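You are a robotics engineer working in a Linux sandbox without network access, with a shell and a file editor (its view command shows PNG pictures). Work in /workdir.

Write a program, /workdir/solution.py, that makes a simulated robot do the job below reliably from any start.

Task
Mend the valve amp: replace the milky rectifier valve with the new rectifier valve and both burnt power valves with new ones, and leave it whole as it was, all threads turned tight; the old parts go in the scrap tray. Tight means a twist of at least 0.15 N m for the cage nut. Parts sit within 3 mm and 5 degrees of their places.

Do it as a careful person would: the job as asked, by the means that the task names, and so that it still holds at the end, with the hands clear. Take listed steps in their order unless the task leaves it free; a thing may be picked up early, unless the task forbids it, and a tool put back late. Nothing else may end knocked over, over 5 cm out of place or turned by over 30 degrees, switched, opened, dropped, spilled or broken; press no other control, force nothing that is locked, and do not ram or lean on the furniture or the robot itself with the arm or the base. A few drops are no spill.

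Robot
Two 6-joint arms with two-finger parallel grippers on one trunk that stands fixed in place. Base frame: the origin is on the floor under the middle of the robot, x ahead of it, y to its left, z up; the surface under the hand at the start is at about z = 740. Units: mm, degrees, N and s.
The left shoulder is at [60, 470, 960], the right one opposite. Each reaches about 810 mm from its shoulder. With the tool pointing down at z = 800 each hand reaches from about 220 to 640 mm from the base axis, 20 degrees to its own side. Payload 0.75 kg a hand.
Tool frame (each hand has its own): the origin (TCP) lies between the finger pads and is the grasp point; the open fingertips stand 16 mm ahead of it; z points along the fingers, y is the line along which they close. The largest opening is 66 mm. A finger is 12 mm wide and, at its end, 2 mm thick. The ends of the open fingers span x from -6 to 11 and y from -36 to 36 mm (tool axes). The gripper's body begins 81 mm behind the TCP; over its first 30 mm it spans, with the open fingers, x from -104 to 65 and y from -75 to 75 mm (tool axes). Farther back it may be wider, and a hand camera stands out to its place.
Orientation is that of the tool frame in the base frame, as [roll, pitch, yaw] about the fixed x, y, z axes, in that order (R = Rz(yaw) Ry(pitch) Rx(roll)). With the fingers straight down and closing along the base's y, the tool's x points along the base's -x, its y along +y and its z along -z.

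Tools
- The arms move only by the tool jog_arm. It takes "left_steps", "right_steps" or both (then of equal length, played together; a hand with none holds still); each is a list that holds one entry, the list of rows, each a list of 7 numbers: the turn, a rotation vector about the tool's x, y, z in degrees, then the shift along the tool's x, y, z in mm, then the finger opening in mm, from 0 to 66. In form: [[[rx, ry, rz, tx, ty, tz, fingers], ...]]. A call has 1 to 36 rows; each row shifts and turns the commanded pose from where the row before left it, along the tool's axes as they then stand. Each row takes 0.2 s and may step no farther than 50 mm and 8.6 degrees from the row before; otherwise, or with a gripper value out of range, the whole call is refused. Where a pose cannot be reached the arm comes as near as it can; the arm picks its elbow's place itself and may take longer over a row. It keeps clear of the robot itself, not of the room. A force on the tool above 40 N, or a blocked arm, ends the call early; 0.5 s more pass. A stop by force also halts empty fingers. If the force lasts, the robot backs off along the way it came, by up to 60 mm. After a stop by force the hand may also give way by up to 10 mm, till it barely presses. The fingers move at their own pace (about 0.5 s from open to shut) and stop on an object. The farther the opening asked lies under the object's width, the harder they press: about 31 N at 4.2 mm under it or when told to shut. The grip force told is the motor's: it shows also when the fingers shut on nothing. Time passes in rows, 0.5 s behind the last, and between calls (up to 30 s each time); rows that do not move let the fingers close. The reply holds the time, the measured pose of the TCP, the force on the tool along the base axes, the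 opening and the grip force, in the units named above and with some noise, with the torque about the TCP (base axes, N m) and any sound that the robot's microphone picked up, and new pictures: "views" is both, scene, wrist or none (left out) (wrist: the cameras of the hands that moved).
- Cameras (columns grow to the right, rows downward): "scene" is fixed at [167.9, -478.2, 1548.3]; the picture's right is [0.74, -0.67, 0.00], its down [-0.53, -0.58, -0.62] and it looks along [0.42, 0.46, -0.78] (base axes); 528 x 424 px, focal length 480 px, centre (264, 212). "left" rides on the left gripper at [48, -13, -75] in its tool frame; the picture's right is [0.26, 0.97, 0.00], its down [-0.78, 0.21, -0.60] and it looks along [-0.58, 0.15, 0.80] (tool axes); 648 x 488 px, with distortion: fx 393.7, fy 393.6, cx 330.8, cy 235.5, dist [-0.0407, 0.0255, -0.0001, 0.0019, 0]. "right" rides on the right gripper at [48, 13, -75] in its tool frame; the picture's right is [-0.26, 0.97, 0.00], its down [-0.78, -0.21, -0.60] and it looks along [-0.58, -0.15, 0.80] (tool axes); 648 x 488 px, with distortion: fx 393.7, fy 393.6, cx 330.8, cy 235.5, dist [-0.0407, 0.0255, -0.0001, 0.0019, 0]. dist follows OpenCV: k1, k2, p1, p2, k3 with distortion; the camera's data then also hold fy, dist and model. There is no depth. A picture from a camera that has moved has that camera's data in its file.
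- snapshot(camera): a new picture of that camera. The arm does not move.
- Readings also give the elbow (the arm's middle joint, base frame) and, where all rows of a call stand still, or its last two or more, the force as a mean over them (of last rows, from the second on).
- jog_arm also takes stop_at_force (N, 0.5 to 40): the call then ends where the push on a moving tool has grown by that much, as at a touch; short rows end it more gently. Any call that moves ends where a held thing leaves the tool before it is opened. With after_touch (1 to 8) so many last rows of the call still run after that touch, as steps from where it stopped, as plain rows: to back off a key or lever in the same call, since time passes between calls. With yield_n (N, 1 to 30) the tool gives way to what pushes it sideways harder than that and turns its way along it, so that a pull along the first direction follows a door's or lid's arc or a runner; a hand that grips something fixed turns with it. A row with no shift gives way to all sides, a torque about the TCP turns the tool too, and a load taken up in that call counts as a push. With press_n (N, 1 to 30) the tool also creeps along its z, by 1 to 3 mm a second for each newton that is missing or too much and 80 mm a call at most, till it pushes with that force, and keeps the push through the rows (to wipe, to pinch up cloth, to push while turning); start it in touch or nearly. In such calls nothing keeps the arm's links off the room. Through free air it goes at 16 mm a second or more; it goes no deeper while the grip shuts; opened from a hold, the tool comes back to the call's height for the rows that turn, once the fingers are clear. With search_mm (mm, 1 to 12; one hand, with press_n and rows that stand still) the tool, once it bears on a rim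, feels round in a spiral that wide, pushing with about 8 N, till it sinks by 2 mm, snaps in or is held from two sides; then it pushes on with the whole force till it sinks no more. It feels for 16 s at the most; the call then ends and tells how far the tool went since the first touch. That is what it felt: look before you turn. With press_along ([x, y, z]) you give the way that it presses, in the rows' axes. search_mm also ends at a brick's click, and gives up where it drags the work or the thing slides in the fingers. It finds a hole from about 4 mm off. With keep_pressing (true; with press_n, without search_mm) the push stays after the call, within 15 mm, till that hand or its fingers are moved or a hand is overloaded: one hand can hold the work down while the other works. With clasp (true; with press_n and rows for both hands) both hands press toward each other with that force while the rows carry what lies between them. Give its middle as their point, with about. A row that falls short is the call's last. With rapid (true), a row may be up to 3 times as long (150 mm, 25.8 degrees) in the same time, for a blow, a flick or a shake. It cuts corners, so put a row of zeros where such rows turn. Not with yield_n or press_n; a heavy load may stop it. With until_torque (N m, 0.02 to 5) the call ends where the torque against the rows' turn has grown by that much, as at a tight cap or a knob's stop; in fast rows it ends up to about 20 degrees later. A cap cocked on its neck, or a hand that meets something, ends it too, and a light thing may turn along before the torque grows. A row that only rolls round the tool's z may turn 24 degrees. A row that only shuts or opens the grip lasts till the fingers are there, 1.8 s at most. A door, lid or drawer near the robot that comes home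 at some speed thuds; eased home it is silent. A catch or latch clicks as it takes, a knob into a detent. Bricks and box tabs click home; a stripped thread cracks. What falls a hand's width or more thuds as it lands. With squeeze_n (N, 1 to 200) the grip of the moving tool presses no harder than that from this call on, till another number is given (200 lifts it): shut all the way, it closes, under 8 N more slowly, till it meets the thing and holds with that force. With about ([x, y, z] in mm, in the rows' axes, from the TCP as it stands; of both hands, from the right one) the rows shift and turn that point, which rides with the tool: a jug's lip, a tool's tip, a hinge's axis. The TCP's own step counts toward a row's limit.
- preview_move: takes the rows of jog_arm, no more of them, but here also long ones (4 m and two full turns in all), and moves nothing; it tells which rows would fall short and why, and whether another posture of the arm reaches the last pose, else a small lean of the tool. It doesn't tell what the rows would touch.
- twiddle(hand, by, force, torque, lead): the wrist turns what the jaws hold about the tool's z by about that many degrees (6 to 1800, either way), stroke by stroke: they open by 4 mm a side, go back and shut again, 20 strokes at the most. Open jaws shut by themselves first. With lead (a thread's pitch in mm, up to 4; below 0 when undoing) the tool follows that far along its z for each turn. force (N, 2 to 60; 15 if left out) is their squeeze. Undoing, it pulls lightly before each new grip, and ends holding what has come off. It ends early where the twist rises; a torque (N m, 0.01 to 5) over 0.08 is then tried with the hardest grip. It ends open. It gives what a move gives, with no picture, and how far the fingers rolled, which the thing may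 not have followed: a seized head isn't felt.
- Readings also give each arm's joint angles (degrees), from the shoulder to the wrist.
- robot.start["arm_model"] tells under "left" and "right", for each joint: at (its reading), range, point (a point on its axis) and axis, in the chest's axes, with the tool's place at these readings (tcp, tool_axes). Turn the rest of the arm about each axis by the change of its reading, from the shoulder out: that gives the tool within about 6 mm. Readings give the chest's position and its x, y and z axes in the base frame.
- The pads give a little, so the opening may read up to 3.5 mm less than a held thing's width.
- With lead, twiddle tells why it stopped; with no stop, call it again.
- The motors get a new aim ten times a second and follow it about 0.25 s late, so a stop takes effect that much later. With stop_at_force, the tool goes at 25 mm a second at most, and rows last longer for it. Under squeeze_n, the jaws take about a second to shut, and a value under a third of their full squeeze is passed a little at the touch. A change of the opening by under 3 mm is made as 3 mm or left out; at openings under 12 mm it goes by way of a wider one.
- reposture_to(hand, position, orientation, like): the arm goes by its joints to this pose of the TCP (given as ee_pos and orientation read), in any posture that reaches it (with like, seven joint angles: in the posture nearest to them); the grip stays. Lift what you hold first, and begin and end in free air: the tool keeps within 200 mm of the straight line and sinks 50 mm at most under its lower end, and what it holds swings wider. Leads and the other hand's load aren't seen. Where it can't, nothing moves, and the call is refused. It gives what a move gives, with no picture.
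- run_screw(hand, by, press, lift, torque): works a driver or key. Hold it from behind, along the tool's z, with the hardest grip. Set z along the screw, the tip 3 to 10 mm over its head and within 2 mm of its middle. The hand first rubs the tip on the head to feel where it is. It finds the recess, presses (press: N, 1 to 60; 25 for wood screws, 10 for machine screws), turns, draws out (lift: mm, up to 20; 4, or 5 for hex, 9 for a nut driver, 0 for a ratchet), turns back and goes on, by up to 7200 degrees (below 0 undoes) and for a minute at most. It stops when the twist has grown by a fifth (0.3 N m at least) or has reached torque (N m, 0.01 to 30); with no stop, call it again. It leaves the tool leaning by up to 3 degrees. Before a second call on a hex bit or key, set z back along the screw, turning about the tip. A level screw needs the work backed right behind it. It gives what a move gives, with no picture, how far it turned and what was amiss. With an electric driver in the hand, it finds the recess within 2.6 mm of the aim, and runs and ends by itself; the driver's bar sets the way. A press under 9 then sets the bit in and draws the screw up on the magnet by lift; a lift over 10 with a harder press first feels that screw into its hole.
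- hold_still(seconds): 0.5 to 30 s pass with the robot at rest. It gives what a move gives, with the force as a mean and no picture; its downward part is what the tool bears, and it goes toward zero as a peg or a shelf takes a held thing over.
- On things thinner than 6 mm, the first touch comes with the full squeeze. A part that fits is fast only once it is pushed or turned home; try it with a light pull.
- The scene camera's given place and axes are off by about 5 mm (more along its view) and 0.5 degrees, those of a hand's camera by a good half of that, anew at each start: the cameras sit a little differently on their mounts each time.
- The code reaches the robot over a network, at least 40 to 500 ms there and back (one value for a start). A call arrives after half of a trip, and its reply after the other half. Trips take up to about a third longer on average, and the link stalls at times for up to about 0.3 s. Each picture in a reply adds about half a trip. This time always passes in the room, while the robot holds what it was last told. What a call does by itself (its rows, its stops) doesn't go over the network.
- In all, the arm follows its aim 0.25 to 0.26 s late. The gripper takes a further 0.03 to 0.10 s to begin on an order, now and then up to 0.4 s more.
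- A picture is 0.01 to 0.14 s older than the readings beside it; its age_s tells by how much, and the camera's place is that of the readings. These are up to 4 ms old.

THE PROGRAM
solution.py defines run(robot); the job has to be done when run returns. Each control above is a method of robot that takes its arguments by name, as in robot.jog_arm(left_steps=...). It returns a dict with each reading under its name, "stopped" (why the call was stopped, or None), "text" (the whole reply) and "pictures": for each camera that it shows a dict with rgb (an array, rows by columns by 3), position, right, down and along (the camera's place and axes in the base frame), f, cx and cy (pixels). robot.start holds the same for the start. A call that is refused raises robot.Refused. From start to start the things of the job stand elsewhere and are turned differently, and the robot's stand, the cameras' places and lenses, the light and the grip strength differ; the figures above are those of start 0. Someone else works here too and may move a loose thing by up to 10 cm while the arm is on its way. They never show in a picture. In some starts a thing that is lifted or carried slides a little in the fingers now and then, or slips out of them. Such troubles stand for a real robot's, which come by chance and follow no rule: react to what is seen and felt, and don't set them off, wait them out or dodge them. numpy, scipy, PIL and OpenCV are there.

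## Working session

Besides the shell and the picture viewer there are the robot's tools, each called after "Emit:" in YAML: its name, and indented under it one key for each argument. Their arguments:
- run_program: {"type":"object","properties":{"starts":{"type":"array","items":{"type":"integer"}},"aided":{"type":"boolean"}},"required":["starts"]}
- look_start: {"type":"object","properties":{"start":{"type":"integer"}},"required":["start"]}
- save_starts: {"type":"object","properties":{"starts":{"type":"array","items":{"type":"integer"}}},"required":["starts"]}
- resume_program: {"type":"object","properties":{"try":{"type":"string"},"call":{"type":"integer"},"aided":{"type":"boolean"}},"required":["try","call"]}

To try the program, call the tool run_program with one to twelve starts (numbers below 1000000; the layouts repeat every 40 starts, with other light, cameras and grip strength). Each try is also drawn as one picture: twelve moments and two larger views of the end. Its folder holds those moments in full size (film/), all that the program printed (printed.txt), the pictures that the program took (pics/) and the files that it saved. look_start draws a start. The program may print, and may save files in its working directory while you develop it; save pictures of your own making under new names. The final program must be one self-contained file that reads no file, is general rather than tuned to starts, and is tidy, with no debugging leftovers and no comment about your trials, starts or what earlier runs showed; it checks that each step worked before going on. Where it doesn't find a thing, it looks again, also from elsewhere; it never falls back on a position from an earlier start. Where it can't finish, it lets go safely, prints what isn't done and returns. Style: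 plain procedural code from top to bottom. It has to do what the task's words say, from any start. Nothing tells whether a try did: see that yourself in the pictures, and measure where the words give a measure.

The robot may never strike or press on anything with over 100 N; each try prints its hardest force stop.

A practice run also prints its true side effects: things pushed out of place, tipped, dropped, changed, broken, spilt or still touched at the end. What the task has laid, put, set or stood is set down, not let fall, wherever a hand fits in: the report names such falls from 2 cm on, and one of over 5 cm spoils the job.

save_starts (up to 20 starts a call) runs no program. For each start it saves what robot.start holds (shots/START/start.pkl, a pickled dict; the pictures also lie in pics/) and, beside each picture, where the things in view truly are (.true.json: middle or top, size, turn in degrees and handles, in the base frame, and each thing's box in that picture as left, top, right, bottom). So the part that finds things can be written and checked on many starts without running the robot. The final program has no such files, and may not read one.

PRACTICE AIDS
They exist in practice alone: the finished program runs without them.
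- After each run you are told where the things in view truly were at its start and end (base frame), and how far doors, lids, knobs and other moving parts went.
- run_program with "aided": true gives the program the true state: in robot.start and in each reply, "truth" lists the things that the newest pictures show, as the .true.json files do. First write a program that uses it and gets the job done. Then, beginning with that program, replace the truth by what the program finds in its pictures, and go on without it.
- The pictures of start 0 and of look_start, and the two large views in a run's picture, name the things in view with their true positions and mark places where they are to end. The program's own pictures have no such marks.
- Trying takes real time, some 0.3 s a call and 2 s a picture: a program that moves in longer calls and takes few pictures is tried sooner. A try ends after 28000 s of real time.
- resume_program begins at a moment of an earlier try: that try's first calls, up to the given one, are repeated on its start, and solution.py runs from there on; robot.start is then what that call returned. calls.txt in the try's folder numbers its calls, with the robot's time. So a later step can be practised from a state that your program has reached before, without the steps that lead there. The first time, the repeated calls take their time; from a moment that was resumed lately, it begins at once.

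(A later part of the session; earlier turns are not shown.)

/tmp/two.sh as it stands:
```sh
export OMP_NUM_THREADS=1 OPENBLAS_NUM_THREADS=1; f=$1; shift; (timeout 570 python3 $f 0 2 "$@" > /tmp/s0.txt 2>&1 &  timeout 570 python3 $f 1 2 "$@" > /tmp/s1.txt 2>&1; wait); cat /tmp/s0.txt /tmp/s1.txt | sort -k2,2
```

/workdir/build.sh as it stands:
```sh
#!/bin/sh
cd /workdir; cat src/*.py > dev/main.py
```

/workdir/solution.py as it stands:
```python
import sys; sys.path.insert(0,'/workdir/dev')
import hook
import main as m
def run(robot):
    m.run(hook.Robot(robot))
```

```bash
cd /workdir && cat src/f_job.py src/g_run.py
```

```text
# ---------------------------------------------------------------- handling things

SPOTS = [(x, y) for x in (-130, -180, -230) for y in range(-180, 181, 60)]        # on the table before the amp


def grip_at(height, way, tilt, back=0.0):
    """A hand's pose, in a thing's axes, that has the pads on its upright axis or so far back from it."""
    return hand_pose(0, 0, height, way, tilt) @ inv(place(*PADS) @ place(z=back))


def width_at(thing, grip):
    return thing["widths"][int(abs(grip[1, 1]) > 0.7)]


def opening_for(thing, grip):
    return min(width_at(thing, grip) + (10 if thing["parent"] is None and doubt_about(thing) is FALLEN else 16), 66)


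def choose_grip(cell, arms, thing, pose, grips, goals, ample, enough=1.0):
    """Of these grips on a thing at this pose, the first that leaves the joints and the hand ample room, here and at
    its goals, or else the roomiest. A loose round thing may be spun for that. Gives (arm, spin, grip) or None."""
    def room(arm, spin, grip):
        hand = pose @ turn(z=spin) @ grip
        if hand[2, 2] > -0.5 or abs(hand[2, 1]) > 0.5:
            return 0
        poses = [hand @ place(z=-70), hand @ place(z=-35), hand, up(hand, 35), *[goal @ grip for goal in goals]]
        least, but = ease(arm, *poses), [thing, other_arm(cell, arm)["hand"]]
        for gap, checked in ((opening_for(thing, grip), poses), (66, poses[:1])):
            least = min(least, 2 * clearance(cell, arm, checked, gap, but).min()) if least > enough else least
        return least

    spins = sorted(range(-165, 181, 15), key=abs) if thing["round"] and thing["parent"] is not thing["seat"]["parent"] else [0]
    best = None
    for choice in [(arm, spin, grip) for arm in arms for grip in grips for spin in spins]:
        if enough < ample and (found := room(*choice)) > enough:
            best, enough = choice, found
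    return best


def way_to_grip(cell, thing):
    """One of a thing's usual grips with its own arm, or else any grip with any arm. Gives (arm, spin, grip) or None."""
    arms = thing["arm"], other_arm(cell, thing["arm"])
    return (choose_grip(cell, arms[:1], thing, world_pose(thing), thing["grips"], thing["goals"], 13)
            or choose_grip(cell, arms, thing, world_pose(thing), thing["other_grips"], (), 4))


def approach(cell, arm, thing, grip):
    """Brings the open fingers around a thing, by sight."""
    park(cell, other_arm(cell, arm))
    travel(cell, arm, world_pose(thing) @ grip @ place(z=-70))
    sight(cell, arm, thing)
    if clearance(cell, arm, [world_pose(thing) @ grip @ place(z=-35)], but=[thing])[0] < 5:
        set_grip(arm, opening_for(thing, grip))
    move(arm, world_pose(thing) @ grip @ place(z=-35), within=3)
    sight(cell, arm, thing)
    set_grip(arm, opening_for(thing, grip))
    move(arm, world_pose(thing) @ grip, pace=10, within=1.6)


def lift(arm, thing, grip, height, most):
    """Shuts the fingers on a thing and draws it up. Tells whether it rose by this height under `most` newtons."""
    set_grip(arm, 0)
    if abs(arm["gap"] + 1.6 - width_at(thing, grip)) > 4:
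        raise Trouble(f"the fingers missed the {thing['name']}")
    in_hand = inv(where(arm)) @ world_pose(thing)
    in_hand[1, 3] -= carry(in_hand @ grip, PADS)[1]
    if not pull(arm, height, most):
        return False
    thing.update(pose=in_hand, parent=arm["hand"], held=True)
    arm["load"] = thing
    arm["lag_doubt"][:, 0, 0] += 0.1
    move(arm, up(where(arm), 34 - height), pace=10)
    return True


def pick(cell, thing):
    """Has a hand lift a thing, by one of its usual grips or else in any way. Gives that hand."""
    for arm in cell["left"], cell["right"]:
        if arm["load"] is thing:
            return arm
    choice = way_to_grip(cell, thing)
    if choice is None:
        lose(cell, thing)
        raise Trouble(f"the {thing['name']} can't be reached")
    arm, spin, grip = choice
    thing["pose"] = thing["pose"] @ turn(z=spin)
    thing["well_held"] = arm is thing["arm"] and (among(grip, thing["grips"]) or among(thing, cell["old"]))
    approach(cell, arm, thing, grip)
    if not lift(arm, thing, grip, 14, thing["pull"]):
        raise Trouble(f"the {thing['name']} is held fast")
    return arm


def take(cell, thing):
    """Takes a thing up by a grip that serves for its job; if it lies badly for that, it is first moved and turned."""
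    for _ in range(4):
        arm = pick(cell, thing)
        if thing["well_held"]:
            return
        put_down(cell, arm)
    raise Trouble(f"the {thing['name']} can't be turned the right way")


def let_go(arm, parent, slack):
    """Opens the fingers by so much; the load stays on its new parent."""
    if arm["load"] is not None:
        attach(arm["load"], parent)
    arm["load"] = None
    arm["lag_doubt"][:, 0, 0] += 0.1
    set_grip(arm, min(arm["gap"] + slack, 66))


def release(arm, parent=None):
    """Lets go and backs away."""
    let_go(arm, parent, 16)
    ends = [up(where(arm) @ place(z=-back), rise) for back, rise in ((45, 25), (0, 50), (45, 0), (0, 0))]
    move(arm, max(ends, key=lambda end: ease(arm, end) > 0), pace=12)
    set_grip(arm, 66)


def put_down(cell, arm):
    """Sets the load on a free spot of the table: the right way up, and within reach of its best grips, if the hand can."""
    thing = arm["load"]

    def on_table(hand):
        return up(hand, TABLE - carry(hand @ thing["pose"], corners_of(thing))[:, 2].min())

    def awry(tilt):
        hand = on_table(hand_pose(0, 0, 0, 0, tilt))
        if min(carry(hand, shape["points"])[:, 2].min() for shape in arm["hand"]["parts"][:4]) < TABLE + 7:
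            return np.inf
        return min(abs(lean(hand @ thing["pose"]) - abs(rest)) + 15 * rank for rank, rest in enumerate(thing["tilts"]))

    def goal(spot, way):
        return on_table(cell["amp"]["pose"] @ hand_pose(*spot, 0, way, tilt))

    def best_place():
        for grips, goals in (thing["grips"], thing["goals"]), (thing["other_grips"][:2], ()), (thing["other_grips"][2:18], ()):
            for each in free:
                if choose_grip(cell, [thing["arm"]], thing, goal(*each) @ thing["pose"], grips, goals, 4.1, 4):
                    return each
        return free[0]

    look(cell, [arm], [(thing, IN_HAND)])
    tilt = min(range(-80, 81), key=awry)
    spots = sorted(SPOTS, key=lambda spot: norm(np.subtract(spot, thing["spot"])))
    free = [(spot, way) for spot in spots for way in sorted(range(-150, 181, 30), key=lambda way: abs(way - 90))
            if ease(arm, goal(spot, way), up(goal(spot, way), 60)) > 6 and clearance(cell, arm, [up(goal(spot, way), 13)])[0] > 11]
    if not free:
        raise Trouble(f"there is no room for the {thing['name']}")
    spot, way = best_place()
    travel(cell, arm, up(goal(spot, way), 40))
    look(cell, [arm], [(thing, IN_HAND)])
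    move(arm, up(goal(spot, way), 12), within=4)
    lower(arm, goal(spot, way))
    release(arm)
    settle(cell, thing)
    sight(cell, arm, thing)
    settle(cell, thing)


def mate(cell, arms, home, depth):
    """Lines the first arm's load up over its home on the amp, by sight, and feels it onto what guides it there.
    `depth` is how far above its home it first touches. Gives the hand's pose that has it home."""
    arm, thing = arms[0], arms[0]["load"]

    def goal(height, x=0.0, y=0.0):
        return place(x, y, height) @ cell["amp"]["pose"] @ home @ inv(thing["pose"])

    def foot():
        return thing["pose"][:3, 3]

    move(arm, goal(depth + 14), pace=10, within=3, point=foot())
    seen = look(cell, arms, [(thing, IN_HAND)])
    for x, y in ((0, 0), (0, -1.2), (-1.2, 0), (0, 1.2), (1.2, 0)):
        for _ in range(4):
            move(arm, goal(depth + 5, x, y), pace=10, within=1, point=foot())
            if look(cell, arms, [(thing, IN_HAND)]):
                seen = True
                if norm(miss_of(arm, goal(depth + 5, x, y), foot())[:2]) < 1.2:
                    break
        if not seen:
            raise Trouble(f"the {thing['name']} can't be seen in the fingers")
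        ring = [(x + 1.5 * np.cos(angle), y + 1.5 * np.sin(angle)) for angle in np.radians(range(0, 541, 30))]
        for wiggle in [], [], ring:
            push(arm, [goal(depth - 2, *spot) for spot in ((x, y), *wiggle, (x, y))], -3, foot())
            if miss_of(arm, goal(depth), foot())[2] < -2.5:
                return goal(0)
    raise Trouble(f"the {thing['name']} didn't go on")


def check_home(cell, arms, thing, home, spread):
    """Looks whether a thing that was let go sits at its home on the amp."""
    thing["pose"] = home.copy()
    seen = look(cell, arms, [(thing, spread)])
    x, y, z = (thing["pose"] - home)[:3, 3]
    if not (seen and np.hypot(x, y) < 3 and -4 < z < 2 and lean(thing["pose"]) < 3.5):
        lose(cell, thing)
        raise Trouble(f"the {thing['name']} isn't down in its place")


# ---------------------------------------------------------------- the steps of the job

NUT_GRIP = hand_pose(0, 0, 13.5, 90, 15) @ place(-2, 0, -10)
NUT_HOME, CAGE_HOME = place(0, STUD, DECK + 3), place(z=DECK)
THREAD = 6.0                      # how high the nut rises on the stud before it comes free, at 1 mm a turn


def loose_thing(name, arm, pose, parts, parent=None, round=False, tilts=(0,), yaws=range(-90, 90, 8), **more):
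    """A thing that an arm looks after. It rests at these yaws and tilts, the right one first; with a parent, it is in its seat.
    One that is handled also has: its widths along x and y, its usual grips, the goals that those must reach,
    other grips, the pull that it may take, and the spot where it is best put down."""
    seat = None if parent is None else body(pose, parent=parent)
    return body(pose, parts, parent, name=name, arm=arm, seat=seat, round=round, tilts=tilts, yaws=yaws, **more)


def valve_thing(name, arm, pose, parent, kind, grips, goals=()):
    height, width = kind["height"], kind["glass"] + kind["base"]
    others = [grip_at(at, 0, side * tilt, back) for back in (0, 4) for at in (height - 32, height - 18, 22)
              for tilt in (90, 70, 110, 50, 130, 35, 145) for side in (1, -1)]
    return loose_thing(name, arm, pose, valve_shape(kind, name == "new valve"), parent, True, (93, -93, 0), kind=kind,
                       widths=(width, width), grips=[grip_at(height - 26, *grip) for grip in grips],
                       goals=goals, other_grips=others, pull=32, spot=(-130, 0))


def list_things(cell, amp):
    """Notes the things of the job; the tray and the holder are as yet only guessed, to the amp's left and right."""
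    left, right = cell["left"], cell["right"]
    tray = loose_thing("scrap tray", left, amp["pose"] @ place(0, 300), tray_shape(), yaws=range(-45, 45, 5))
    holder = loose_thing("valve holder", right, amp["pose"] @ place(-20, -250), holder_shape())
    cage = loose_thing("cage", right, CAGE_HOME, cage_shape(), amp, False, (0, 90, -90), widths=(15, 60),
                       grips=[grip_at(114, 90, tilt) for tilt in (40, 44, 48)],
                       goals=[amp["pose"] @ up(CAGE_HOME, height) for height in (0, 115)],
                       other_grips=[grip_at(114, way, tilt) for tilt in (0, 20, -20, 40, -40) for way in (90, -90)]
                       + [grip_at(111, way, side * tilt) for tilt in (50, 60, 70, 78) for side in (1, -1) for way in (0, 180)], pull=15, spot=(-230, 0))
    nut = loose_thing("nut", right, NUT_HOME, nut_shape(), amp, True, (0, 90, -90, 180), range(-90, 90, 20), widths=(24, 24),
                      grips=[NUT_GRIP], goals=(), pull=15, spot=(-130, -60),
                      other_grips=[grip_at(12 if tilt <= 90 else 8, 0, side * tilt, 2.5)
                                   for tilt in (48, 138, 25, 65, 115, 160, 0, 90, 180) for side in (1, -1)])
    old, new = [], []
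    for y, x, kind in zip(SOCKETS, SLOTS, KINDS):
        home = place(0, y, SEATED)
        way = bearing(left, carry(amp["pose"], home[:3, 3])) - heading(amp["pose"])
        old.append(valve_thing("old valve", left, home @ turn(z=way), amp, kind, [(0, tilt) for tilt in range(42, 55, 2)]))
        new.append(valve_thing("new valve", right, place(x, 0, 4), holder, kind,
                               [(way, tilt) for way in (66, 24, 45) for tilt in (30, 24, 36, 18, 12, 48, 54)],
                               [amp["pose"] @ up(home, height) for height in (0, 60)]))
    cell.update(amp=amp, tray=tray, holder=holder, cage=cage, nut=nut, old=old, new=new)
    cell["things"] += [amp, tray, holder, cage, nut, *old, *new]


def survey(cell):
    """Finds the amp with both hands, then the scrap tray and the holder of new valves."""
    arms = cell["left"], cell["right"]
    if "amp" not in cell:
        hands, (one, two) = zip(*[find_amp(cell, arm) for arm in arms])
        amp = body(shifted(one, gap_between(one, two) / 2), amp_shape(), name="amp")
        for arm, hand in zip(arms, hands):
            arm["hand"]["pose"] = amp["pose"] @ hand
            learn_warp(arm)
        list_things(cell, amp)
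    find(cell, cell["tray"])
    find(cell, cell["holder"])


def twirl(arm, nut, way, rounds, torque):
    """Turns the nut by rounds of three strokes of the wrist, an eighth of a turn each; way 1 tightens.
    The hand ends open. Tells whether the nut resisted with this torque."""
    pose = world_pose(nut["parent"]) @ place(0, STUD, nut["pose"][2, 3]) @ NUT_GRIP
    move(arm, pose, within=1.5)
    aim, half = aim_for(arm, joints_for(arm, pose)), np.eye(6)[5] * 30 * way
    regrip = [(aim - half, 33), (aim - half, 33), (aim - half, 0)]
    stroke = [(aim + half, 0), (aim + half, 0), (aim + half, 33)]
    for _ in range(rounds):
        play(arm, regrip, rest=0)
        if abs(arm["gap"] + 1.6 - nut["widths"][0]) > 5:
            raise Trouble("the fingers missed the nut")
        if play(arm, (stroke + regrip) * 2 + stroke, rest=0, until_torque=torque):
            set_grip(arm, 33)
            return True
        nut["pose"][2, 3] = np.clip(nut["pose"][2, 3] - way * 3 / 8, NUT_HOME[2, 3], NUT_HOME[2, 3] + THREAD)
    play(arm, [(aim, 33)])
    return False


def take_nut_off(cell):
    right, nut = cell["right"], cell["nut"]
    if nut["parent"] is cell["amp"]:
        approach(cell, right, nut, NUT_GRIP)
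        for count in range(12):
            twirl(right, nut, -1, 3, 1.5)
            if count >= 5 and lift(right, nut, NUT_GRIP, 5, 7):
                break
            set_grip(right, 33)
        else:
            raise Trouble("the nut doesn't come off")
    set_nut_aside(cell, DECK + 1.5)


def set_nut_aside(cell, level):
    """Moves the nut to the table if it is in a hand, or has fallen onto something above this level."""
    nut = cell["nut"]
    if nut["held"] or carry(world_pose(nut), corners_of(nut))[:, 2].min() > TABLE + level:
        put_down(cell, pick(cell, nut))


def take_cage_off(cell):
    amp, cage = cell["amp"], cell["cage"]
    arm = pick(cell, cage)
    for height in (45, 110):
        over = amp["pose"] @ up(CAGE_HOME, height)
        x, y, z = (over - world_pose(cage))[:3, 3]
        if np.hypot(x, y) < 20 and z > 0:
            move(arm, over @ inv(cage["pose"]), pace=10, within=4)
    put_down(cell, arm)


def scrap_valve(cell, number):
    left, tray, valve = cell["left"], cell["tray"], cell["old"][number]

    def in_tray():
        return np.abs(carry(inv(tray["pose"]) @ world_pose(valve), middle_of(valve))).max() < 65

    def lay():
        tilt = min(range(-40, 41), key=lambda tilt: abs(lean(hand_pose(0, 0, 0, 0, tilt) @ valve["pose"]) - 93))
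        pose = hand_pose(0, 0, 0, 180 if tilt < 0 else 0, tilt)
        middle, base = carry(pose @ valve["pose"], [middle_of(valve), (0, 0, 12)])
        return tray["pose"] @ place(-middle[0], 38 * (1 - number) - middle[1], 4 + valve["kind"]["base"] - base[2]) @ pose

    if not valve["held"] and in_tray() and way_to_grip(cell, valve) is None:
        return
    take(cell, valve)
    travel(cell, left, up(lay(), 70))
    if not look(cell, [left], [(tray, ON_TABLE), (valve, IN_HAND)]):
        lose(cell, tray)
        raise Trouble("the scrap tray isn't where it was")
    move(left, up(lay(), 40), up(lay(), 14), pace=15, within=3)
    lower(left, lay())
    let_go(left, None, 9)
    move(left, up(where(left), 60), pace=15)
    set_grip(left, 66)
    move(left, up(where(left), 50))
    if not look(cell, [left], [(valve, (8, 8, 4, 8, 8, 0)), (tray, ON_TABLE)]):
        find(cell, valve)
    if not in_tray():
        raise Trouble("an old valve isn't in the scrap tray")


def fit_valve(cell, number):
    left, right, amp, valve = cell["left"], cell["right"], cell["amp"], cell["new"][number]
    home = place(0, SOCKETS[number], SEATED)
    take(cell, valve)
    travel(cell, right, amp["pose"] @ up(home, 40) @ inv(valve["pose"]))
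    travel(cell, left, facing(left, carry(amp["pose"] @ home, (0, 0, 25)), -50, 15, 280))
    goal = mate(cell, [right, left], home, 12)
    right["heard"] = ""
    for force in range(6, 43, 4):
        push(right, [goal], -force)
        if "snap" in right["heard"] or right["force"][2] > 30:
            break
    release(right, amp)
    check_home(cell, [right, left], valve, home, (1, 1, 3, 2, 2, 0))


def put_cage_on(cell):
    left, right, amp, cage = cell["left"], cell["right"], cell["amp"], cell["cage"]
    take(cell, cage)
    travel(cell, right, amp["pose"] @ up(CAGE_HOME, 112) @ inv(cage["pose"]))
    travel(cell, left, facing(left, carry(amp["pose"], (0, 50, 110)), -35, 15, 330))
    for height in (105, 60):
        look(cell, [right, left], [(cage, IN_HAND)])
        move(right, amp["pose"] @ up(CAGE_HOME, height) @ inv(cage["pose"]), pace=10, within=2.5)
    lower(right, mate(cell, [right, left], CAGE_HOME, 14))
    release(right, amp)
    check_home(cell, [right, left], cage, CAGE_HOME, (2, 2, 3, 2, 2, 1))


def put_nut_on(cell):
    right, amp, nut = cell["right"], cell["amp"], cell["nut"]
    take(cell, nut)
    travel(cell, right, amp["pose"] @ up(NUT_HOME, 40) @ inv(nut["pose"]))
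    push(right, [up(mate(cell, [right], NUT_HOME, 12.5), THREAD - 1)], -3)
    release(right, amp)
    check_home(cell, [right], nut, up(NUT_HOME, THREAD), (1.5, 1.5, 2, 1, 1, 0))


def tighten_nut(cell):
    """Runs the nut down till it is seen to be down and resists more twist than the job asks for, three times over."""
    right, nut = cell["right"], cell["nut"]
    if nut["parent"] is not cell["amp"]:
        put_nut_on(cell)
    approach(cell, right, nut, NUT_GRIP)
    for _ in range(10):
        firm = all(twirl(right, nut, 1, rounds, 0.2) for rounds in (3, 1, 1))
        nut["pose"] = place(0, STUD, nut["pose"][2, 3])
        look(cell, [right], [(nut, (0, 0, 1.5, 0, 0, 0))])
        if firm and nut["pose"][2, 3] < NUT_HOME[2, 3] + 1.8:
            return release(right)
    raise Trouble("the nut doesn't come tight")


STEPS = [("find the amp, the scrap tray and the new valves", survey),
         ("take the cage nut off", take_nut_off),
         ("take the cage off", take_cage_off),
         ("clear the amp's top", set_nut_aside, 8),
         ("scrap the milky rectifier valve", scrap_valve, 0),
         ("scrap the first burnt power valve", scrap_valve, 1),
         ("scrap the second burnt power valve", scrap_valve, 2),
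         ("fit the new rectifier valve", fit_valve, 0),
         ("fit the first new power valve", fit_valve, 1),
         ("fit the second new power valve", fit_valve, 2),
         ("put the cage back", put_cage_on),
         ("put the cage nut back", put_nut_on),
         ("turn the cage nut tight", tighten_nut)]


# ---------------------------------------------------------------- the job as a whole

def recover(cell):
    """After trouble: frees the hands from the work, and finds what is lost."""
    for arm in cell["left"], cell["right"]:
        note(arm, arm["robot"].hold_still(seconds=0.5))
        load = arm["load"]
        if load is not None and arm["gap"] > 5:
            pull(arm, 20, 12)
        elif arm["gap"] < 60 or where(arm)[2, 3] < TABLE + 220:
            if load is not None:
                lose(cell, load)
            release(arm)
    if cell["lost"] is not None:
        find(cell, cell["lost"])


def attempt(robot, cell, step, *arguments):
    """Does a step, beginning it anew after trouble. Tells whether it worked."""
    for count in range(7):
        try:
            if count:
                recover(cell)
            step(cell, *arguments)
            return True
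        except (Trouble, robot.Refused) as trouble:
            print(f"Trouble: {trouble}.")
    return False


def withdraw(cell, arm):
    """Sets down what a hand still holds, and takes the hand away from the work."""
    cell["lost"] = None
    if arm["load"] is not None:
        put_down(cell, arm)
    park(cell, arm)


def run(robot):
    left, right = new_arm(robot, "left"), new_arm(robot, "right")
    cell = dict(left=left, right=right, lost=None, things=[left["hand"], right["hand"], body(np.eye(4), stand_shape())])
    for number, (_, *step) in enumerate(STEPS):
        if not attempt(robot, cell, *step):
            print("Not done:", "; ".join(text for text, *_ in STEPS[number:]) + ".")
            break
    else:
        print("The amp is mended.")
    for arm in sorted((left, right), key=lambda arm: arm["load"] is not None):
        attempt(robot, cell, withdraw, arm)
```

```bash
cd /workdir && ./build.sh && time sh /tmp/two.sh dev/dry.py | cut -c1-160 | tail -45
```

```text
0 [ 484. -302.] 13 None r.nut 90/15:26/8 down@[ 371. -109.]/0 r.cag 90/40:21/23 down@[271. -48.]/0 l.old -0/42:14/21 l.old -0/42:19/21 l.old -0/48:11/30 r.new 6
1 [ 462. -297.] -2 None r.nut 90/15:30/8 down@[ 371. -109.]/0 r.cag 90/40:29/23 down@[271. -48.]/0 l.old -0/42:12/21 l.old -0/42:18/21 l.old -0/48:9/30 r.new 66
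10 [ 490. -285.] 21 None r.new 66/30:17/8 r.new 66/18:18/7 r.new 66/30:32/30 r.cag 90/40:19/20 r.nut 90/15:30/6 13s
11 [ 424. -280.] -10 None r.new 66/30:20/8 r.new 66/18:20/7 r.new 66/18:14/30 r.cag 90/40:16/19 r.nut 90/15:27/6 12s
12 [ 465. -268.] -15 None r.new 66/30:17/8 r.new 66/18:20/7 r.new 66/18:14/30 r.cag 90/40:14/20 r.nut 90/15:24/6 13s
13 [ 509. -263.] 3 None r.new 66/30:19/8 r.new 66/18:20/7 r.new 66/30:22/30 r.cag 90/40:16/19 r.nut 90/15:28/6 13s
14 [ 507. -277.] 4 None r.new 66/30:21/8 r.new 66/18:22/7 r.new 66/30:18/30 r.cag 90/48:13/27 r.nut 90/15:23/6 12s
15 [ 536. -294.] 8 None r.new 66/30:24/8 r.new 66/18:25/7 r.new 66/30:27/30 r.cag 90/40:14/21 r.nut 90/15:25/6 12s
16 [ 532. -264.] -7 None r.new 66/30:22/8 r.new 66/18:23/7 r.new 66/30:14/30 r.cag 90/40:14/19 r.nut 90/15:25/6 12s
17 [ 506. -275.] -17 None r.new 66/30:19/8 r.new 66/18:20/7 r.new 66/18:17/30 r.cag 90/40:14/21 r.nut 90/15:24/6 11s
18 [ 455. -292.] 15 None r.new 66/30:22/8 r.new 66/18:23/7 r.new 66/30:29/30 r.cag 90/40:17/19 r.nut 90/15:27/6 13s
19 [ 516. -309.] 1 None r.new 66/30:19/8 r.new 66/18:20/7 r.new 66/30:24/30 r.cag 90/40:17/18 r.nut 90/15:29/6 12s
2 [ 466. -304.] 5 None r.new 66/30:21/8 r.new 66/18:22/7 r.new 66/30:25/30 r.cag 90/40:19/21 r.nut 90/15:30/6 13s
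20 [ 455. -275.] -5 None r.new 66/30:19/8 r.new 66/18:20/7 r.new 66/30:16/30 r.cag 90/40:20/20 r.nut 90/15:31/6 13s
21 [ 545. -307.] -6 None r.new 66/30:25/8 r.new 66/18:26/7 r.new 66/30:24/30 r.cag 90/40:19/19 r.nut 90/15:28/6 13s
22 [ 499. -316.] -3 None r.new 66/30:18/8 r.new 66/18:19/7 r.new 66/30:19/30 r.cag 90/40:15/20 r.nut 90/15:28/6 13s
23 [ 460. -318.] 2 None r.new 66/30:18/8 r.new 66/18:19/7 r.new 66/30:18/30 r.cag 90/40:14/21 r.nut 90/15:26/6 13s
24 [ 547. -273.] 15 None r.new 66/30:18/8 r.new 66/18:20/7 r.new 66/30:32/30 r.cag 90/40:17/21 r.nut 90/15:30/6 13s
25 [ 481. -299.] 14 None r.new 66/30:24/8 r.new 66/18:25/7 r.new 66/30:29/30 r.cag 90/40:16/19 r.nut 90/15:26/6 12s
26 [ 417. -295.] -2 None r.new 66/30:19/8 r.new 66/18:20/7 r.new 66/30:13/30 r.cag 90/40:16/20 r.nut 90/15:28/6 13s
27 [ 434. -283.] 19 None r.new 66/30:14/8 r.new 66/18:15/7 r.new 66/30:30/30 r.cag 90/40:14/19 r.nut 90/15:29/6 13s
28 [ 538. -285.] -22 None r.new 66/30:17/8 r.new 66/18:18/7 r.new 66/24:19/30 r.cag 90/40:20/21 r.nut 90/15:31/6 13s
29 [ 488. -275.] 15 None r.new 66/30:16/8 r.new 66/18:17/7 r.new 66/30:32/30 r.cag 90/40:20/21 r.nut 90/15:30/6 13s
3 [ 445. -279.] 11 None r.new 66/30:20/8 r.new 66/18:21/7 r.new 66/30:26/30 r.cag 90/40:19/21 r.nut 90/15:30/6 13s
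30 [ 545. -307.] -6 None r.new 66/30:22/8 r.new 66/18:23/7 r.new 66/30:21/30 r.cag 90/40:16/20 r.nut 90/15:26/6 14s
31 [ 469. -316.] 3 None r.new 66/30:18/8 r.new 66/18:18/7 r.new 66/30:23/30 r.cag 90/40:17/21 r.nut 90/15:29/6 13s
32 [ 530. -270.] 12 None r.new 66/30:20/8 r.new 66/18:21/7 r.new 66/30:29/30 r.cag 90/40:15/20 r.nut 90/15:27/6 14s
33 [ 446. -299.] 4 None r.new 66/30:18/8 r.new 66/18:19/7 r.new 66/30:22/30 r.cag 90/40:19/21 r.nut 90/15:30/6 12s
34 [ 502. -273.] 8 None r.new 66/30:18/8 r.new 66/18:19/7 r.new 66/30:29/30 r.cag 90/40:19/19 r.nut 90/15:31/6 13s
35 [ 443. -298.] 19 None r.new 66/30:16/8 r.new 66/18:17/7 r.new 66/30:30/30 r.cag 90/40:17/19 r.nut 90/15:29/6 13s
36 [ 483. -263.] 12 None r.new 66/30:17/8 r.new 66/18:18/7 r.new 66/30:30/30 r.cag 90/40:19/19 r.nut 90/15:32/6 13s
37 [ 523. -267.] 12 None r.new 66/30:16/8 r.new 66/18:17/7 r.new 66/30:31/30 r.cag 90/40:17/20 r.nut 90/15:29/6 13s
38 [ 555. -296.] -10 None r.new 66/30:14/8 r.new 66/18:14/7 r.new 66/30:20/30 r.cag 90/40:16/19 r.nut 90/15:31/6 13s
39 [ 474. -255.] -1 None r.new 66/30:22/8 r.new 66/18:23/7 r.new 66/30:20/30 r.cag 90/40:21/20 r.nut 90/15:30/6 13s
4 [ 438. -305.] 2 None r.new 66/30:21/8 r.new 66/18:22/7 r.new 66/30:14/30 r.cag 90/48:15/27 r.nut 90/15:25/6 13s
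5 [ 515. -292.] 8 None r.new 66/30:16/8 r.new 66/18:16/7 r.new 66/30:27/30 r.cag 90/40:16/20 r.nut 90/15:28/6 12s
6 [ 458. -283.] 5 None r.new 66/30:24/8 r.new 66/18:25/7 r.new 66/30:19/30 r.cag 90/40:14/20 r.nut 90/15:24/6 13s
7 [ 474. -297.] -2 None r.new 66/30:19/8 r.new 66/18:20/7 r.new 66/30:18/30 r.cag 90/40:17/21 r.nut 90/15:30/6 12s
8 [ 545. -307.] -6 None r.new 66/30:21/8 r.new 66/18:22/7 r.new 66/30:17/30 r.cag 90/44:13/23 r.nut 90/15:24/6 13s
9 [ 450. -285.] -10 None r.new 66/30:16/8 r.new 66/18:17/7 r.new 66/12:17/30 r.cag 90/48:14/27 r.nut 90/15:23/6 13s
real	4m22.411s
user	8m26.351s
sys	0m1.548s
```

```bash
cd /workdir && cp dev/main.py solution.py && cp dev/main.py bak/solution_044.py && cp -r src bak/src_ctx11a && df -h . | tail -1 && du -sh .
```

```text
/dev/vda        252G  5.5G   76G   7% /
3.6G	.
```

Emit:
run_program:
  starts: [100,101,102,103,104,105,106,107,108,109]
  aided: false

```text
start 100: the program ran to its end; ended at 1162 s after 466 calls; force stops 0; side effects: none; picture: runs/044_start100/film.png
truly, at the start (base frame, mm): valve cage middle [501.0, -50.0, 854.0], turned -90.0 degrees; new rectifier valve middle [519.0, -280.0, 789.0], turned -95.0 degrees; new power valve middle [455.0, -275.0, 785.0], turned -95.0 degrees; new power valve middle [391.0, -269.0, 785.0], turned -95.0 degrees; cage nut middle [501.0, -174.0, 806.0], turned -90.0 degrees; milky rectifier valve middle [501.0, 7.0, 841.0], turned -90.0 degrees; burnt power valve middle [501.0, -50.0, 837.0], turned -90.0 degrees; burnt power valve middle [501.0, -107.0, 837.0], turned -90.0 degrees; scrap tray top [537.0, 230.0, 744.0], turned -90.0 degrees; valve holder middle [455.0, -275.0, 748.0], turned -95.0 degrees; valve amplifier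 middle [540.0, -50.0, 800.0], turned -90.0 degrees
truly, at the end (base frame, mm): valve cage middle [501.0, -50.0, 854.0], turned -90.0 degrees; new rectifier valve middle [501.0, 8.0, 841.0], turned -91.0 degrees; new power valve middle [501.0, -49.0, 837.0], turned -91.0 degrees; new power valve middle [501.0, -106.0, 837.0], turned -90.0 degrees; cage nut middle [501.0, -173.0, 806.0], turned -11.0 degrees; milky rectifier valve middle [543.0, 271.0, 761.0], turned 82.0 degrees; burnt power valve middle [545.0, 233.0, 759.0], turned 72.0 degrees; burnt power valve middle [543.0, 192.0, 759.0], turned 87.0 degrees; scrap tray top [537.0, 229.0, 744.0], turned -90.0 degrees; valve holder middle [464.0, -271.0, 748.0], turned -94.0 degrees; tailpiece spacer middle [472.0, -385.0, 746.0], turned -90.0 degrees; thumbwheel middle [472.0, -440.0, 746.0], turned -90.0 degrees; power plug middle [310.0, 515.0, 746.0], turned 80.0 degrees; scrap tray middle [537.0, 229.0, 755.0], turned -90.0 degrees; thumb nut middle [527.0, -385.0, 748.0], turned -90.0 degrees; thumbwheel middle [472.0, -495.0, 746.0], turned -90.0 degrees
The amp is mended.

start 101: the program ran to its end; ended at 1164 s after 441 calls; force stops 0; side effects: none; picture: runs/044_start101/film.png
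truly, at the start (base frame, mm): valve cage middle [501.0, -50.0, 854.0], turned -90.0 degrees; new rectifier valve middle [609.0, -313.0, 789.0], turned -96.0 degrees; new power valve middle [545.0, -307.0, 785.0], turned -96.0 degrees; new power valve middle [481.0, -301.0, 785.0], turned -96.0 degrees; cage nut middle [501.0, -174.0, 806.0], turned -90.0 degrees; milky rectifier valve middle [501.0, 7.0, 841.0], turned -90.0 degrees; burnt power valve middle [501.0, -50.0, 837.0], turned -90.0 degrees; burnt power valve middle [501.0, -107.0, 837.0], turned -90.0 degrees; scrap tray top [537.0, 230.0, 744.0], turned -90.0 degrees; tailpiece spacer middle [472.0, -385.0, 746.0], turned -90.0 degrees; valve amplifier middle [540.0, -50.0, 800.0], turned -90.0 degrees
truly, at the end (base frame, mm): valve cage middle [502.0, -50.0, 854.0], turned -90.0 degrees; new rectifier valve middle [501.0, 7.0, 841.0], turned -91.0 degrees; new power valve middle [501.0, -50.0, 837.0], turned -90.0 degrees; new power valve middle [502.0, -107.0, 837.0], turned -90.0 degrees; cage nut middle [502.0, -174.0, 806.0], turned 152.0 degrees; milky rectifier valve middle [541.0, 262.0, 761.0], turned 82.0 degrees; burnt power valve middle [545.0, 228.0, 759.0], turned 74.0 degrees; burnt power valve middle [544.0, 185.0, 759.0], turned 88.0 degrees; scrap tray top [536.0, 224.0, 744.0], turned -89.0 degrees; tailpiece spacer middle [472.0, -385.0, 746.0], turned -90.0 degrees; thumbwheel middle [472.0, -440.0, 746.0], turned -90.0 degrees; thumb nut middle [527.0, -385.0, 748.0], turned -90.0 degrees; scrap tray middle [536.0, 224.0, 755.0], turned -89.0 degrees; valve holder middle [555.0, -304.0, 748.0], turned -95.0 degrees; power plug middle [310.0, 515.0, 746.0], turned 80.0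 degrees; thumb nut middle [527.0, -440.0, 748.0], turned -90.0 degrees
The amp is mended.

start 102: the program ran to its end; ended at 1273 s after 450 calls; force stops 0; side effects: none; picture: runs/044_start102/film.png
truly, at the start (base frame, mm): valve cage middle [501.0, -50.0, 854.0], turned -90.0 degrees; new rectifier valve middle [563.0, -319.0, 789.0], turned -93.0 degrees; new power valve middle [499.0, -316.0, 785.0], turned -93.0 degrees; new power valve middle [436.0, -313.0, 785.0], turned -93.0 degrees; cage nut middle [501.0, -174.0, 806.0], turned -90.0 degrees; milky rectifier valve middle [501.0, 7.0, 841.0], turned -90.0 degrees; burnt power valve middle [501.0, -50.0, 837.0], turned -90.0 degrees; burnt power valve middle [501.0, -107.0, 837.0], turned -90.0 degrees; scrap tray top [537.0, 230.0, 744.0], turned -90.0 degrees; valve amplifier middle [540.0, -50.0, 800.0], turned -90.0 degrees; scrap tray middle [537.0, 230.0, 755.0], turned -90.0 degrees; valve holder middle [499.0, -316.0, 748.0], turned -93.0 degrees
truly, at the end (base frame, mm): valve cage middle [502.0, -50.0, 854.0], turned -90.0 degrees; new rectifier valve middle [501.0, 7.0, 841.0], turned -91.0 degrees; new power valve middle [501.0, -50.0, 837.0], turned -91.0 degrees; new power valve middle [501.0, -107.0, 837.0], turned -91.0 degrees; cage nut middle [500.0, -174.0, 806.0], turned 155.0 degrees; milky rectifier valve middle [540.0, 265.0, 761.0], turned 83.0 degrees; burnt power valve middle [542.0, 228.0, 759.0], turned 76.0 degrees; burnt power valve middle [541.0, 185.0, 759.0], turned 87.0 degrees; scrap tray top [536.0, 226.0, 744.0], turned -89.0 degrees; tailpiece spacer middle [472.0, -385.0, 746.0], turned -90.0 degrees; valve holder middle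 [513.0, -315.0, 748.0], turned -92.0 degrees; power plug middle [310.0, 515.0, 746.0], turned 80.0 degrees; thumbwheel middle [472.0, -440.0, 746.0], turned -90.0 degrees; scrap tray middle [536.0, 226.0, 755.0], turned -89.0 degrees; thumb nut middle [527.0, -385.0, 748.0], turned -90.0 degrees; power lead middle [409.0, 535.0, 743.0]
The amp is mended.

start 103: the program ran to its end; ended at 1175 s after 453 calls; force stops 0; side effects: none; picture: runs/044_start103/film.png
truly, at the start (base frame, mm): valve cage middle [501.0, -50.0, 854.0], turned -90.0 degrees; new rectifier valve middle [524.0, -316.0, 789.0], turned -88.0 degrees; new power valve middle [460.0, -318.0, 785.0], turned -88.0 degrees; new power valve middle [396.0, -320.0, 785.0], turned -88.0 degrees; cage nut middle [501.0, -174.0, 806.0], turned -90.0 degrees; milky rectifier valve middle [501.0, 7.0, 841.0], turned -90.0 degrees; burnt power valve middle [501.0, -50.0, 837.0], turned -90.0 degrees; burnt power valve middle [501.0, -107.0, 837.0], turned -90.0 degrees; scrap tray top [537.0, 230.0, 744.0], turned -90.0 degrees; valve holder middle [460.0, -318.0, 748.0], turned -88.0 degrees; tailpiece spacer middle [472.0, -385.0, 746.0], turned -90.0 degrees; thumb nut middle [527.0, -385.0, 748.0], turned -90.0 degrees; thumbwheel middle [472.0, -440.0, 746.0], turned -90.0 degrees; thumb nut middle [527.0, -440.0, 748.0], turned -90.0 degrees; tone knob middle [582.0, -385.0, 750.0], turned -90.0 degrees; thumbwheel middle [472.0, -495.0, 746.0], turned -90.0 degrees
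truly, at the end (base frame, mm): valve cage middle [503.0, -50.0, 854.0], turned -90.0 degrees; new rectifier valve middle [502.0, 8.0, 841.0], turned -90.0 degrees; new power valve middle [502.0, -49.0, 837.0], turned -90.0 degrees; new power valve middle [502.0, -106.0, 837.0], turned -90.0 degrees; cage nut middle [503.0, -173.0, 806.0], turned 154.0 degrees; milky rectifier valve middle [545.0, 272.0, 761.0], turned 76.0 degrees; burnt power valve middle [544.0, 228.0, 759.0], turned 85.0 degrees; burnt power valve middle [545.0, 187.0, 759.0], turned 88.0 degrees; scrap tray top [536.0, 227.0, 744.0], turned -89.0 degrees; valve holder middle [469.0, -316.0, 748.0], turned -87.0 degrees; tailpiece spacer middle [472.0, -385.0, 746.0], turned -90.0 degrees; thumbwheel middle [472.0, -440.0, 746.0], turned -90.0 degrees; thumb nut middle [527.0, -385.0, 748.0], turned -90.0 degrees; scrap tray middle [536.0, 227.0, 755.0], turned -89.0 degrees; thumbwheel middle [472.0, -495.0, 746.0], turned -90.0 degrees; thumb nut middle [527.0, -440.0, 748.0], turned -90.0 degrees
The amp is mended.

start 104: the program ran to its end; ended at 1220 s after 475 calls; force stops 0; side effects: none; picture: runs/044_start104/film.png
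truly, at the start (base frame, mm): valve cage middle [501.0, -50.0, 854.0], turned -90.0 degrees; new rectifier valve middle [609.0, -257.0, 789.0], turned -75.0 degrees; new power valve middle [547.0, -274.0, 785.0], turned -75.0 degrees; new power valve middle [485.0, -290.0, 785.0], turned -75.0 degrees; cage nut middle [501.0, -174.0, 806.0], turned -90.0 degrees; milky rectifier valve middle [501.0, 7.0, 841.0], turned -90.0 degrees; burnt power valve middle [501.0, -50.0, 837.0], turned -90.0 degrees; burnt power valve middle [501.0, -107.0, 837.0], turned -90.0 degrees; scrap tray top [537.0, 230.0, 744.0], turned -90.0 degrees; valve amplifier middle [540.0, -50.0, 800.0], turned -90.0 degrees; scrap tray middle [537.0, 230.0, 755.0], turned -90.0 degrees
truly, at the end (base frame, mm): valve cage middle [503.0, -50.0, 854.0], turned -90.0 degrees; new rectifier valve middle [502.0, 8.0, 841.0], turned -90.0 degrees; new power valve middle [502.0, -49.0, 837.0], turned -90.0 degrees; new power valve middle [503.0, -106.0, 837.0], turned -91.0 degrees; cage nut middle [503.0, -173.0, 806.0], turned 110.0 degrees; milky rectifier valve middle [541.0, 266.0, 761.0], turned 83.0 degrees; burnt power valve middle [545.0, 228.0, 759.0], turned 74.0 degrees; burnt power valve middle [544.0, 186.0, 759.0], turned 87.0 degrees; scrap tray top [537.0, 225.0, 744.0], turned -90.0 degrees; tailpiece spacer middle [472.0, -385.0, 746.0], turned -90.0 degrees; power plug middle [310.0, 515.0, 746.0], turned 80.0 degrees; thumbwheel middle [472.0, -440.0, 746.0], turned -90.0 degrees; scrap tray middle [537.0, 225.0, 755.0], turned -90.0 degrees; thumb nut middle [527.0, -385.0, 748.0], turned -90.0 degrees; valve holder middle [556.0, -270.0, 748.0], turned -74.0 degrees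; power plug middle [310.0, 555.0, 746.0], turned -60.0 degrees
Trouble: the right arm was stopped: stopped in row 4 (right hand): the held thing left the tool; the commanded pose is now the measured one.
The amp is mended.

start 105: the program ran to its end; ended at 1209 s after 452 calls; force stops 0; side effects: none; picture: runs/044_start105/film.png
truly, at the start (base frame, mm): valve cage middle [501.0, -50.0, 854.0], turned -90.0 degrees; new rectifier valve middle [543.0, -284.0, 789.0], turned -76.0 degrees; new power valve middle [481.0, -299.0, 785.0], turned -76.0 degrees; new power valve middle [419.0, -314.0, 785.0], turned -76.0 degrees; cage nut middle [501.0, -174.0, 806.0], turned -90.0 degrees; milky rectifier valve middle [501.0, 7.0, 841.0], turned -90.0 degrees; burnt power valve middle [501.0, -50.0, 837.0], turned -90.0 degrees; burnt power valve middle [501.0, -107.0, 837.0], turned -90.0 degrees; scrap tray top [537.0, 230.0, 744.0], turned -90.0 degrees; valve amplifier middle [540.0, -50.0, 800.0], turned -90.0 degrees; scrap tray middle [537.0, 230.0, 755.0], turned -90.0 degrees
truly, at the end (base frame, mm): valve cage middle [502.0, -49.0, 854.0], turned -90.0 degrees; new rectifier valve middle [501.0, 7.0, 841.0], turned -90.0 degrees; new power valve middle [501.0, -50.0, 837.0], turned -91.0 degrees; new power valve middle [501.0, -107.0, 837.0], turned -91.0 degrees; cage nut middle [500.0, -174.0, 806.0], turned 65.0 degrees; milky rectifier valve middle [542.0, 268.0, 761.0], turned 84.0 degrees; burnt power valve middle [539.0, 230.0, 759.0], turned 84.0 degrees; burnt power valve middle [542.0, 186.0, 759.0], turned 87.0 degrees; scrap tray top [537.0, 226.0, 744.0], turned -89.0 degrees; valve holder middle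 [492.0, -295.0, 748.0], turned -76.0 degrees; tailpiece spacer middle [472.0, -385.0, 746.0], turned -90.0 degrees; thumbwheel middle [472.0, -440.0, 746.0], turned -90.0 degrees; thumb nut middle [527.0, -385.0, 748.0], turned -90.0 degrees; scrap tray middle [537.0, 226.0, 755.0], turned -89.0 degrees; power plug middle [310.0, 555.0, 746.0], turned -60.0 degrees; power lead middle [409.0, 535.0, 743.0]
The amp is mended.

start 106: the program ran to its end; ended at 1285 s after 441 calls; force stops 0; side effects: none; picture: runs/044_start106/film.png
truly, at the start (base frame, mm): valve cage middle [501.0, -50.0, 854.0], turned -90.0 degrees; new rectifier valve middle [481.0, -298.0, 789.0], turned -92.0 degrees; new power valve middle [417.0, -295.0, 785.0], turned -92.0 degrees; new power valve middle [353.0, -293.0, 785.0], turned -92.0 degrees; cage nut middle [501.0, -174.0, 806.0], turned -90.0 degrees; milky rectifier valve middle [501.0, 7.0, 841.0], turned -90.0 degrees; burnt power valve middle [501.0, -50.0, 837.0], turned -90.0 degrees; burnt power valve middle [501.0, -107.0, 837.0], turned -90.0 degrees; scrap tray top [537.0, 230.0, 744.0], turned -90.0 degrees; valve holder middle [417.0, -295.0, 748.0], turned -92.0 degrees; tailpiece spacer middle [472.0, -385.0, 746.0], turned -90.0 degrees; valve amplifier middle [540.0, -50.0, 800.0], turned -90.0 degrees; thumb nut middle [527.0, -385.0, 748.0], turned -90.0 degrees; tone knob middle [582.0, -385.0, 750.0], turned -90.0 degrees; thumb nut middle [527.0, -440.0, 748.0], turned -90.0 degrees; thumbwheel middle [472.0, -495.0, 746.0], turned -90.0 degrees
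truly, at the end (base frame, mm): valve cage middle [501.0, -50.0, 854.0], turned -90.0 degrees; new rectifier valve middle [501.0, 8.0, 841.0], turned -91.0 degrees; new power valve middle [501.0, -49.0, 837.0], turned -91.0 degrees; new power valve middle [501.0, -106.0, 837.0], turned -91.0 degrees; cage nut middle [500.0, -173.0, 806.0], turned -180.0 degrees; milky rectifier valve middle [544.0, 269.0, 761.0], turned 80.0 degrees; burnt power valve middle [543.0, 233.0, 759.0], turned 77.0 degrees; burnt power valve middle [541.0, 189.0, 759.0], turned 87.0 degrees; scrap tray top [536.0, 227.0, 744.0], turned -89.0 degrees; valve holder middle [432.0, -290.0, 748.0], turned -92.0 degrees; tailpiece spacer middle [472.0, -385.0, 746.0], turned -90.0 degrees; scrap tray middle [536.0, 227.0, 755.0], turned -89.0 degrees; thumbwheel middle [472.0, -440.0, 746.0], turned -90.0 degrees; power plug middle [310.0, 515.0, 746.0], turned 80.0 degrees; thumb nut middle [527.0, -385.0, 748.0], turned -90.0 degrees; thumbwheel middle [472.0, -495.0, 746.0], turned -90.0 degrees
The amp is mended.

start 107: the program ran to its end; ended at 1278 s after 482 calls; force stops 0; side effects: none; picture: runs/044_start107/film.png
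truly, at the start (base frame, mm): valve cage middle [501.0, -50.0, 854.0], turned -90.0 degrees; new rectifier valve middle [494.0, -262.0, 789.0], turned -71.0 degrees; new power valve middle [434.0, -283.0, 785.0], turned -71.0 degrees; new power valve middle [373.0, -304.0, 785.0], turned -71.0 degrees; cage nut middle [501.0, -174.0, 806.0], turned -90.0 degrees; milky rectifier valve middle [501.0, 7.0, 841.0], turned -90.0 degrees; burnt power valve middle [501.0, -50.0, 837.0], turned -90.0 degrees; burnt power valve middle [501.0, -107.0, 837.0], turned -90.0 degrees; scrap tray top [537.0, 230.0, 744.0], turned -90.0 degrees; valve holder middle [434.0, -283.0, 748.0], turned -71.0 degrees; tailpiece spacer middle [472.0, -385.0, 746.0], turned -90.0 degrees; valve amplifier middle [540.0, -50.0, 800.0], turned -90.0 degrees; thumb nut middle [527.0, -385.0, 748.0], turned -90.0 degrees; thumbwheel middle [472.0, -440.0, 746.0], turned -90.0 degrees; tone knob middle [582.0, -385.0, 750.0], turned -90.0 degrees; thumb nut middle [527.0, -440.0, 748.0], turned -90.0 degrees
truly, at the end (base frame, mm): valve cage middle [501.0, -51.0, 854.0], turned -90.0 degrees; new rectifier valve middle [501.0, 7.0, 841.0], turned -91.0 degrees; new power valve middle [501.0, -50.0, 837.0], turned -91.0 degrees; new power valve middle [500.0, -107.0, 837.0], turned -90.0 degrees; cage nut middle [500.0, -174.0, 806.0], turned 68.0 degrees; milky rectifier valve middle [539.0, 267.0, 761.0], turned 85.0 degrees; burnt power valve middle [544.0, 227.0, 759.0], turned 79.0 degrees; burnt power valve middle [542.0, 188.0, 759.0], turned 89.0 degrees; scrap tray top [536.0, 226.0, 744.0], turned -89.0 degrees; valve holder middle [450.0, -276.0, 748.0], turned -71.0 degrees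; tailpiece spacer middle [472.0, -385.0, 746.0], turned -90.0 degrees; scrap tray middle [536.0, 226.0, 755.0], turned -89.0 degrees; thumbwheel middle [472.0, -440.0, 746.0], turned -90.0 degrees; power plug middle [310.0, 515.0, 746.0], turned 80.0 degrees; thumb nut middle [527.0, -385.0, 748.0], turned -90.0 degrees; thumbwheel middle [472.0, -495.0, 746.0], turned -90.0 degrees
The amp is mended.

start 108: the program ran to its end; ended at 1169 s after 456 calls; force stops 0; side effects: none; picture: runs/044_start108/film.png
truly, at the start (base frame, mm): valve cage middle [501.0, -50.0, 854.0], turned -90.0 degrees; new rectifier valve middle [598.0, -309.0, 789.0], turned -112.0 degrees; new power valve middle [538.0, -285.0, 785.0], turned -112.0 degrees; new power valve middle [479.0, -261.0, 785.0], turned -112.0 degrees; cage nut middle [501.0, -174.0, 806.0], turned -90.0 degrees; milky rectifier valve middle [501.0, 7.0, 841.0], turned -90.0 degrees; burnt power valve middle [501.0, -50.0, 837.0], turned -90.0 degrees; burnt power valve middle [501.0, -107.0, 837.0], turned -90.0 degrees; scrap tray top [537.0, 230.0, 744.0], turned -90.0 degrees; valve amplifier middle [540.0, -50.0, 800.0], turned -90.0 degrees; valve holder middle [538.0, -285.0, 748.0], turned -112.0 degrees; tailpiece spacer middle [472.0, -385.0, 746.0], turned -90.0 degrees
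truly, at the end (base frame, mm): valve cage middle [501.0, -49.0, 854.0], turned -90.0 degrees; new rectifier valve middle [501.0, 8.0, 841.0], turned -91.0 degrees; new power valve middle [500.0, -49.0, 837.0], turned -91.0 degrees; new power valve middle [500.0, -106.0, 837.0], turned -91.0 degrees; cage nut middle [500.0, -173.0, 806.0], turned 18.0 degrees; milky rectifier valve middle [546.0, 269.0, 761.0], turned 78.0 degrees; burnt power valve middle [545.0, 233.0, 759.0], turned 72.0 degrees; burnt power valve middle [543.0, 191.0, 759.0], turned 87.0 degrees; scrap tray top [537.0, 229.0, 744.0], turned -90.0 degrees; tailpiece spacer middle [472.0, -385.0, 746.0], turned -90.0 degrees; thumbwheel middle [472.0, -440.0, 746.0], turned -90.0 degrees; power plug middle [310.0, 515.0, 746.0], turned 80.0 degrees; thumb nut middle [527.0, -385.0, 748.0], turned -90.0 degrees; valve holder middle [549.0, -282.0, 748.0], turned -111.0 degrees; scrap tray middle [537.0, 229.0, 755.0], turned -90.0 degrees; thumb nut middle [527.0, -440.0, 748.0], turned -90.0 degrees
The amp is mended.

start 109: the program ran to its end; ended at 1123 s after 448 calls; force stops 0; side effects: none; picture: runs/044_start109/film.png
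truly, at the start (base frame, mm): valve cage middle [501.0, -50.0, 854.0], turned -90.0 degrees; new rectifier valve middle [549.0, -258.0, 789.0], turned -75.0 degrees; new power valve middle [488.0, -275.0, 785.0], turned -75.0 degrees; new power valve middle [426.0, -293.0, 785.0], turned -75.0 degrees; cage nut middle [501.0, -174.0, 806.0], turned -90.0 degrees; milky rectifier valve middle [501.0, 7.0, 841.0], turned -90.0 degrees; burnt power valve middle [501.0, -50.0, 837.0], turned -90.0 degrees; burnt power valve middle [501.0, -107.0, 837.0], turned -90.0 degrees; scrap tray top [537.0, 230.0, 744.0], turned -90.0 degrees; valve holder middle [488.0, -275.0, 748.0], turned -75.0 degrees; tailpiece spacer middle [472.0, -385.0, 746.0], turned -90.0 degrees; thumb nut middle [527.0, -385.0, 748.0], turned -90.0 degrees; thumbwheel middle [472.0, -440.0, 746.0], turned -90.0 degrees; valve amplifier middle [540.0, -50.0, 800.0], turned -90.0 degrees; thumb nut middle [527.0, -440.0, 748.0], turned -90.0 degrees; tone knob middle [582.0, -385.0, 750.0], turned -90.0 degrees
truly, at the end (base frame, mm): valve cage middle [502.0, -50.0, 854.0], turned -90.0 degrees; new rectifier valve middle [501.0, 8.0, 841.0], turned -91.0 degrees; new power valve middle [501.0, -49.0, 837.0], turned -91.0 degrees; new power valve middle [501.0, -106.0, 837.0], turned -91.0 degrees; cage nut middle [501.0, -173.0, 806.0], turned 18.0 degrees; milky rectifier valve middle [542.0, 264.0, 761.0], turned 82.0 degrees; burnt power valve middle [541.0, 229.0, 759.0], turned 76.0 degrees; burnt power valve middle [544.0, 186.0, 759.0], turned 86.0 degrees; scrap tray top [536.0, 225.0, 744.0], turned -89.0 degrees; tailpiece spacer middle [472.0, -385.0, 746.0], turned -90.0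 degrees; valve holder middle [501.0, -271.0, 748.0], turned -74.0 degrees; thumbwheel middle [472.0, -440.0, 746.0], turned -90.0 degrees; power plug middle [310.0, 515.0, 746.0], turned 80.0 degrees; thumb nut middle [527.0, -385.0, 748.0], turned -90.0 degrees; scrap tray middle [536.0, 225.0, 755.0], turned -89.0 degrees; thumbwheel middle [472.0, -495.0, 746.0], turned -90.0 degrees
The amp is mended.
```

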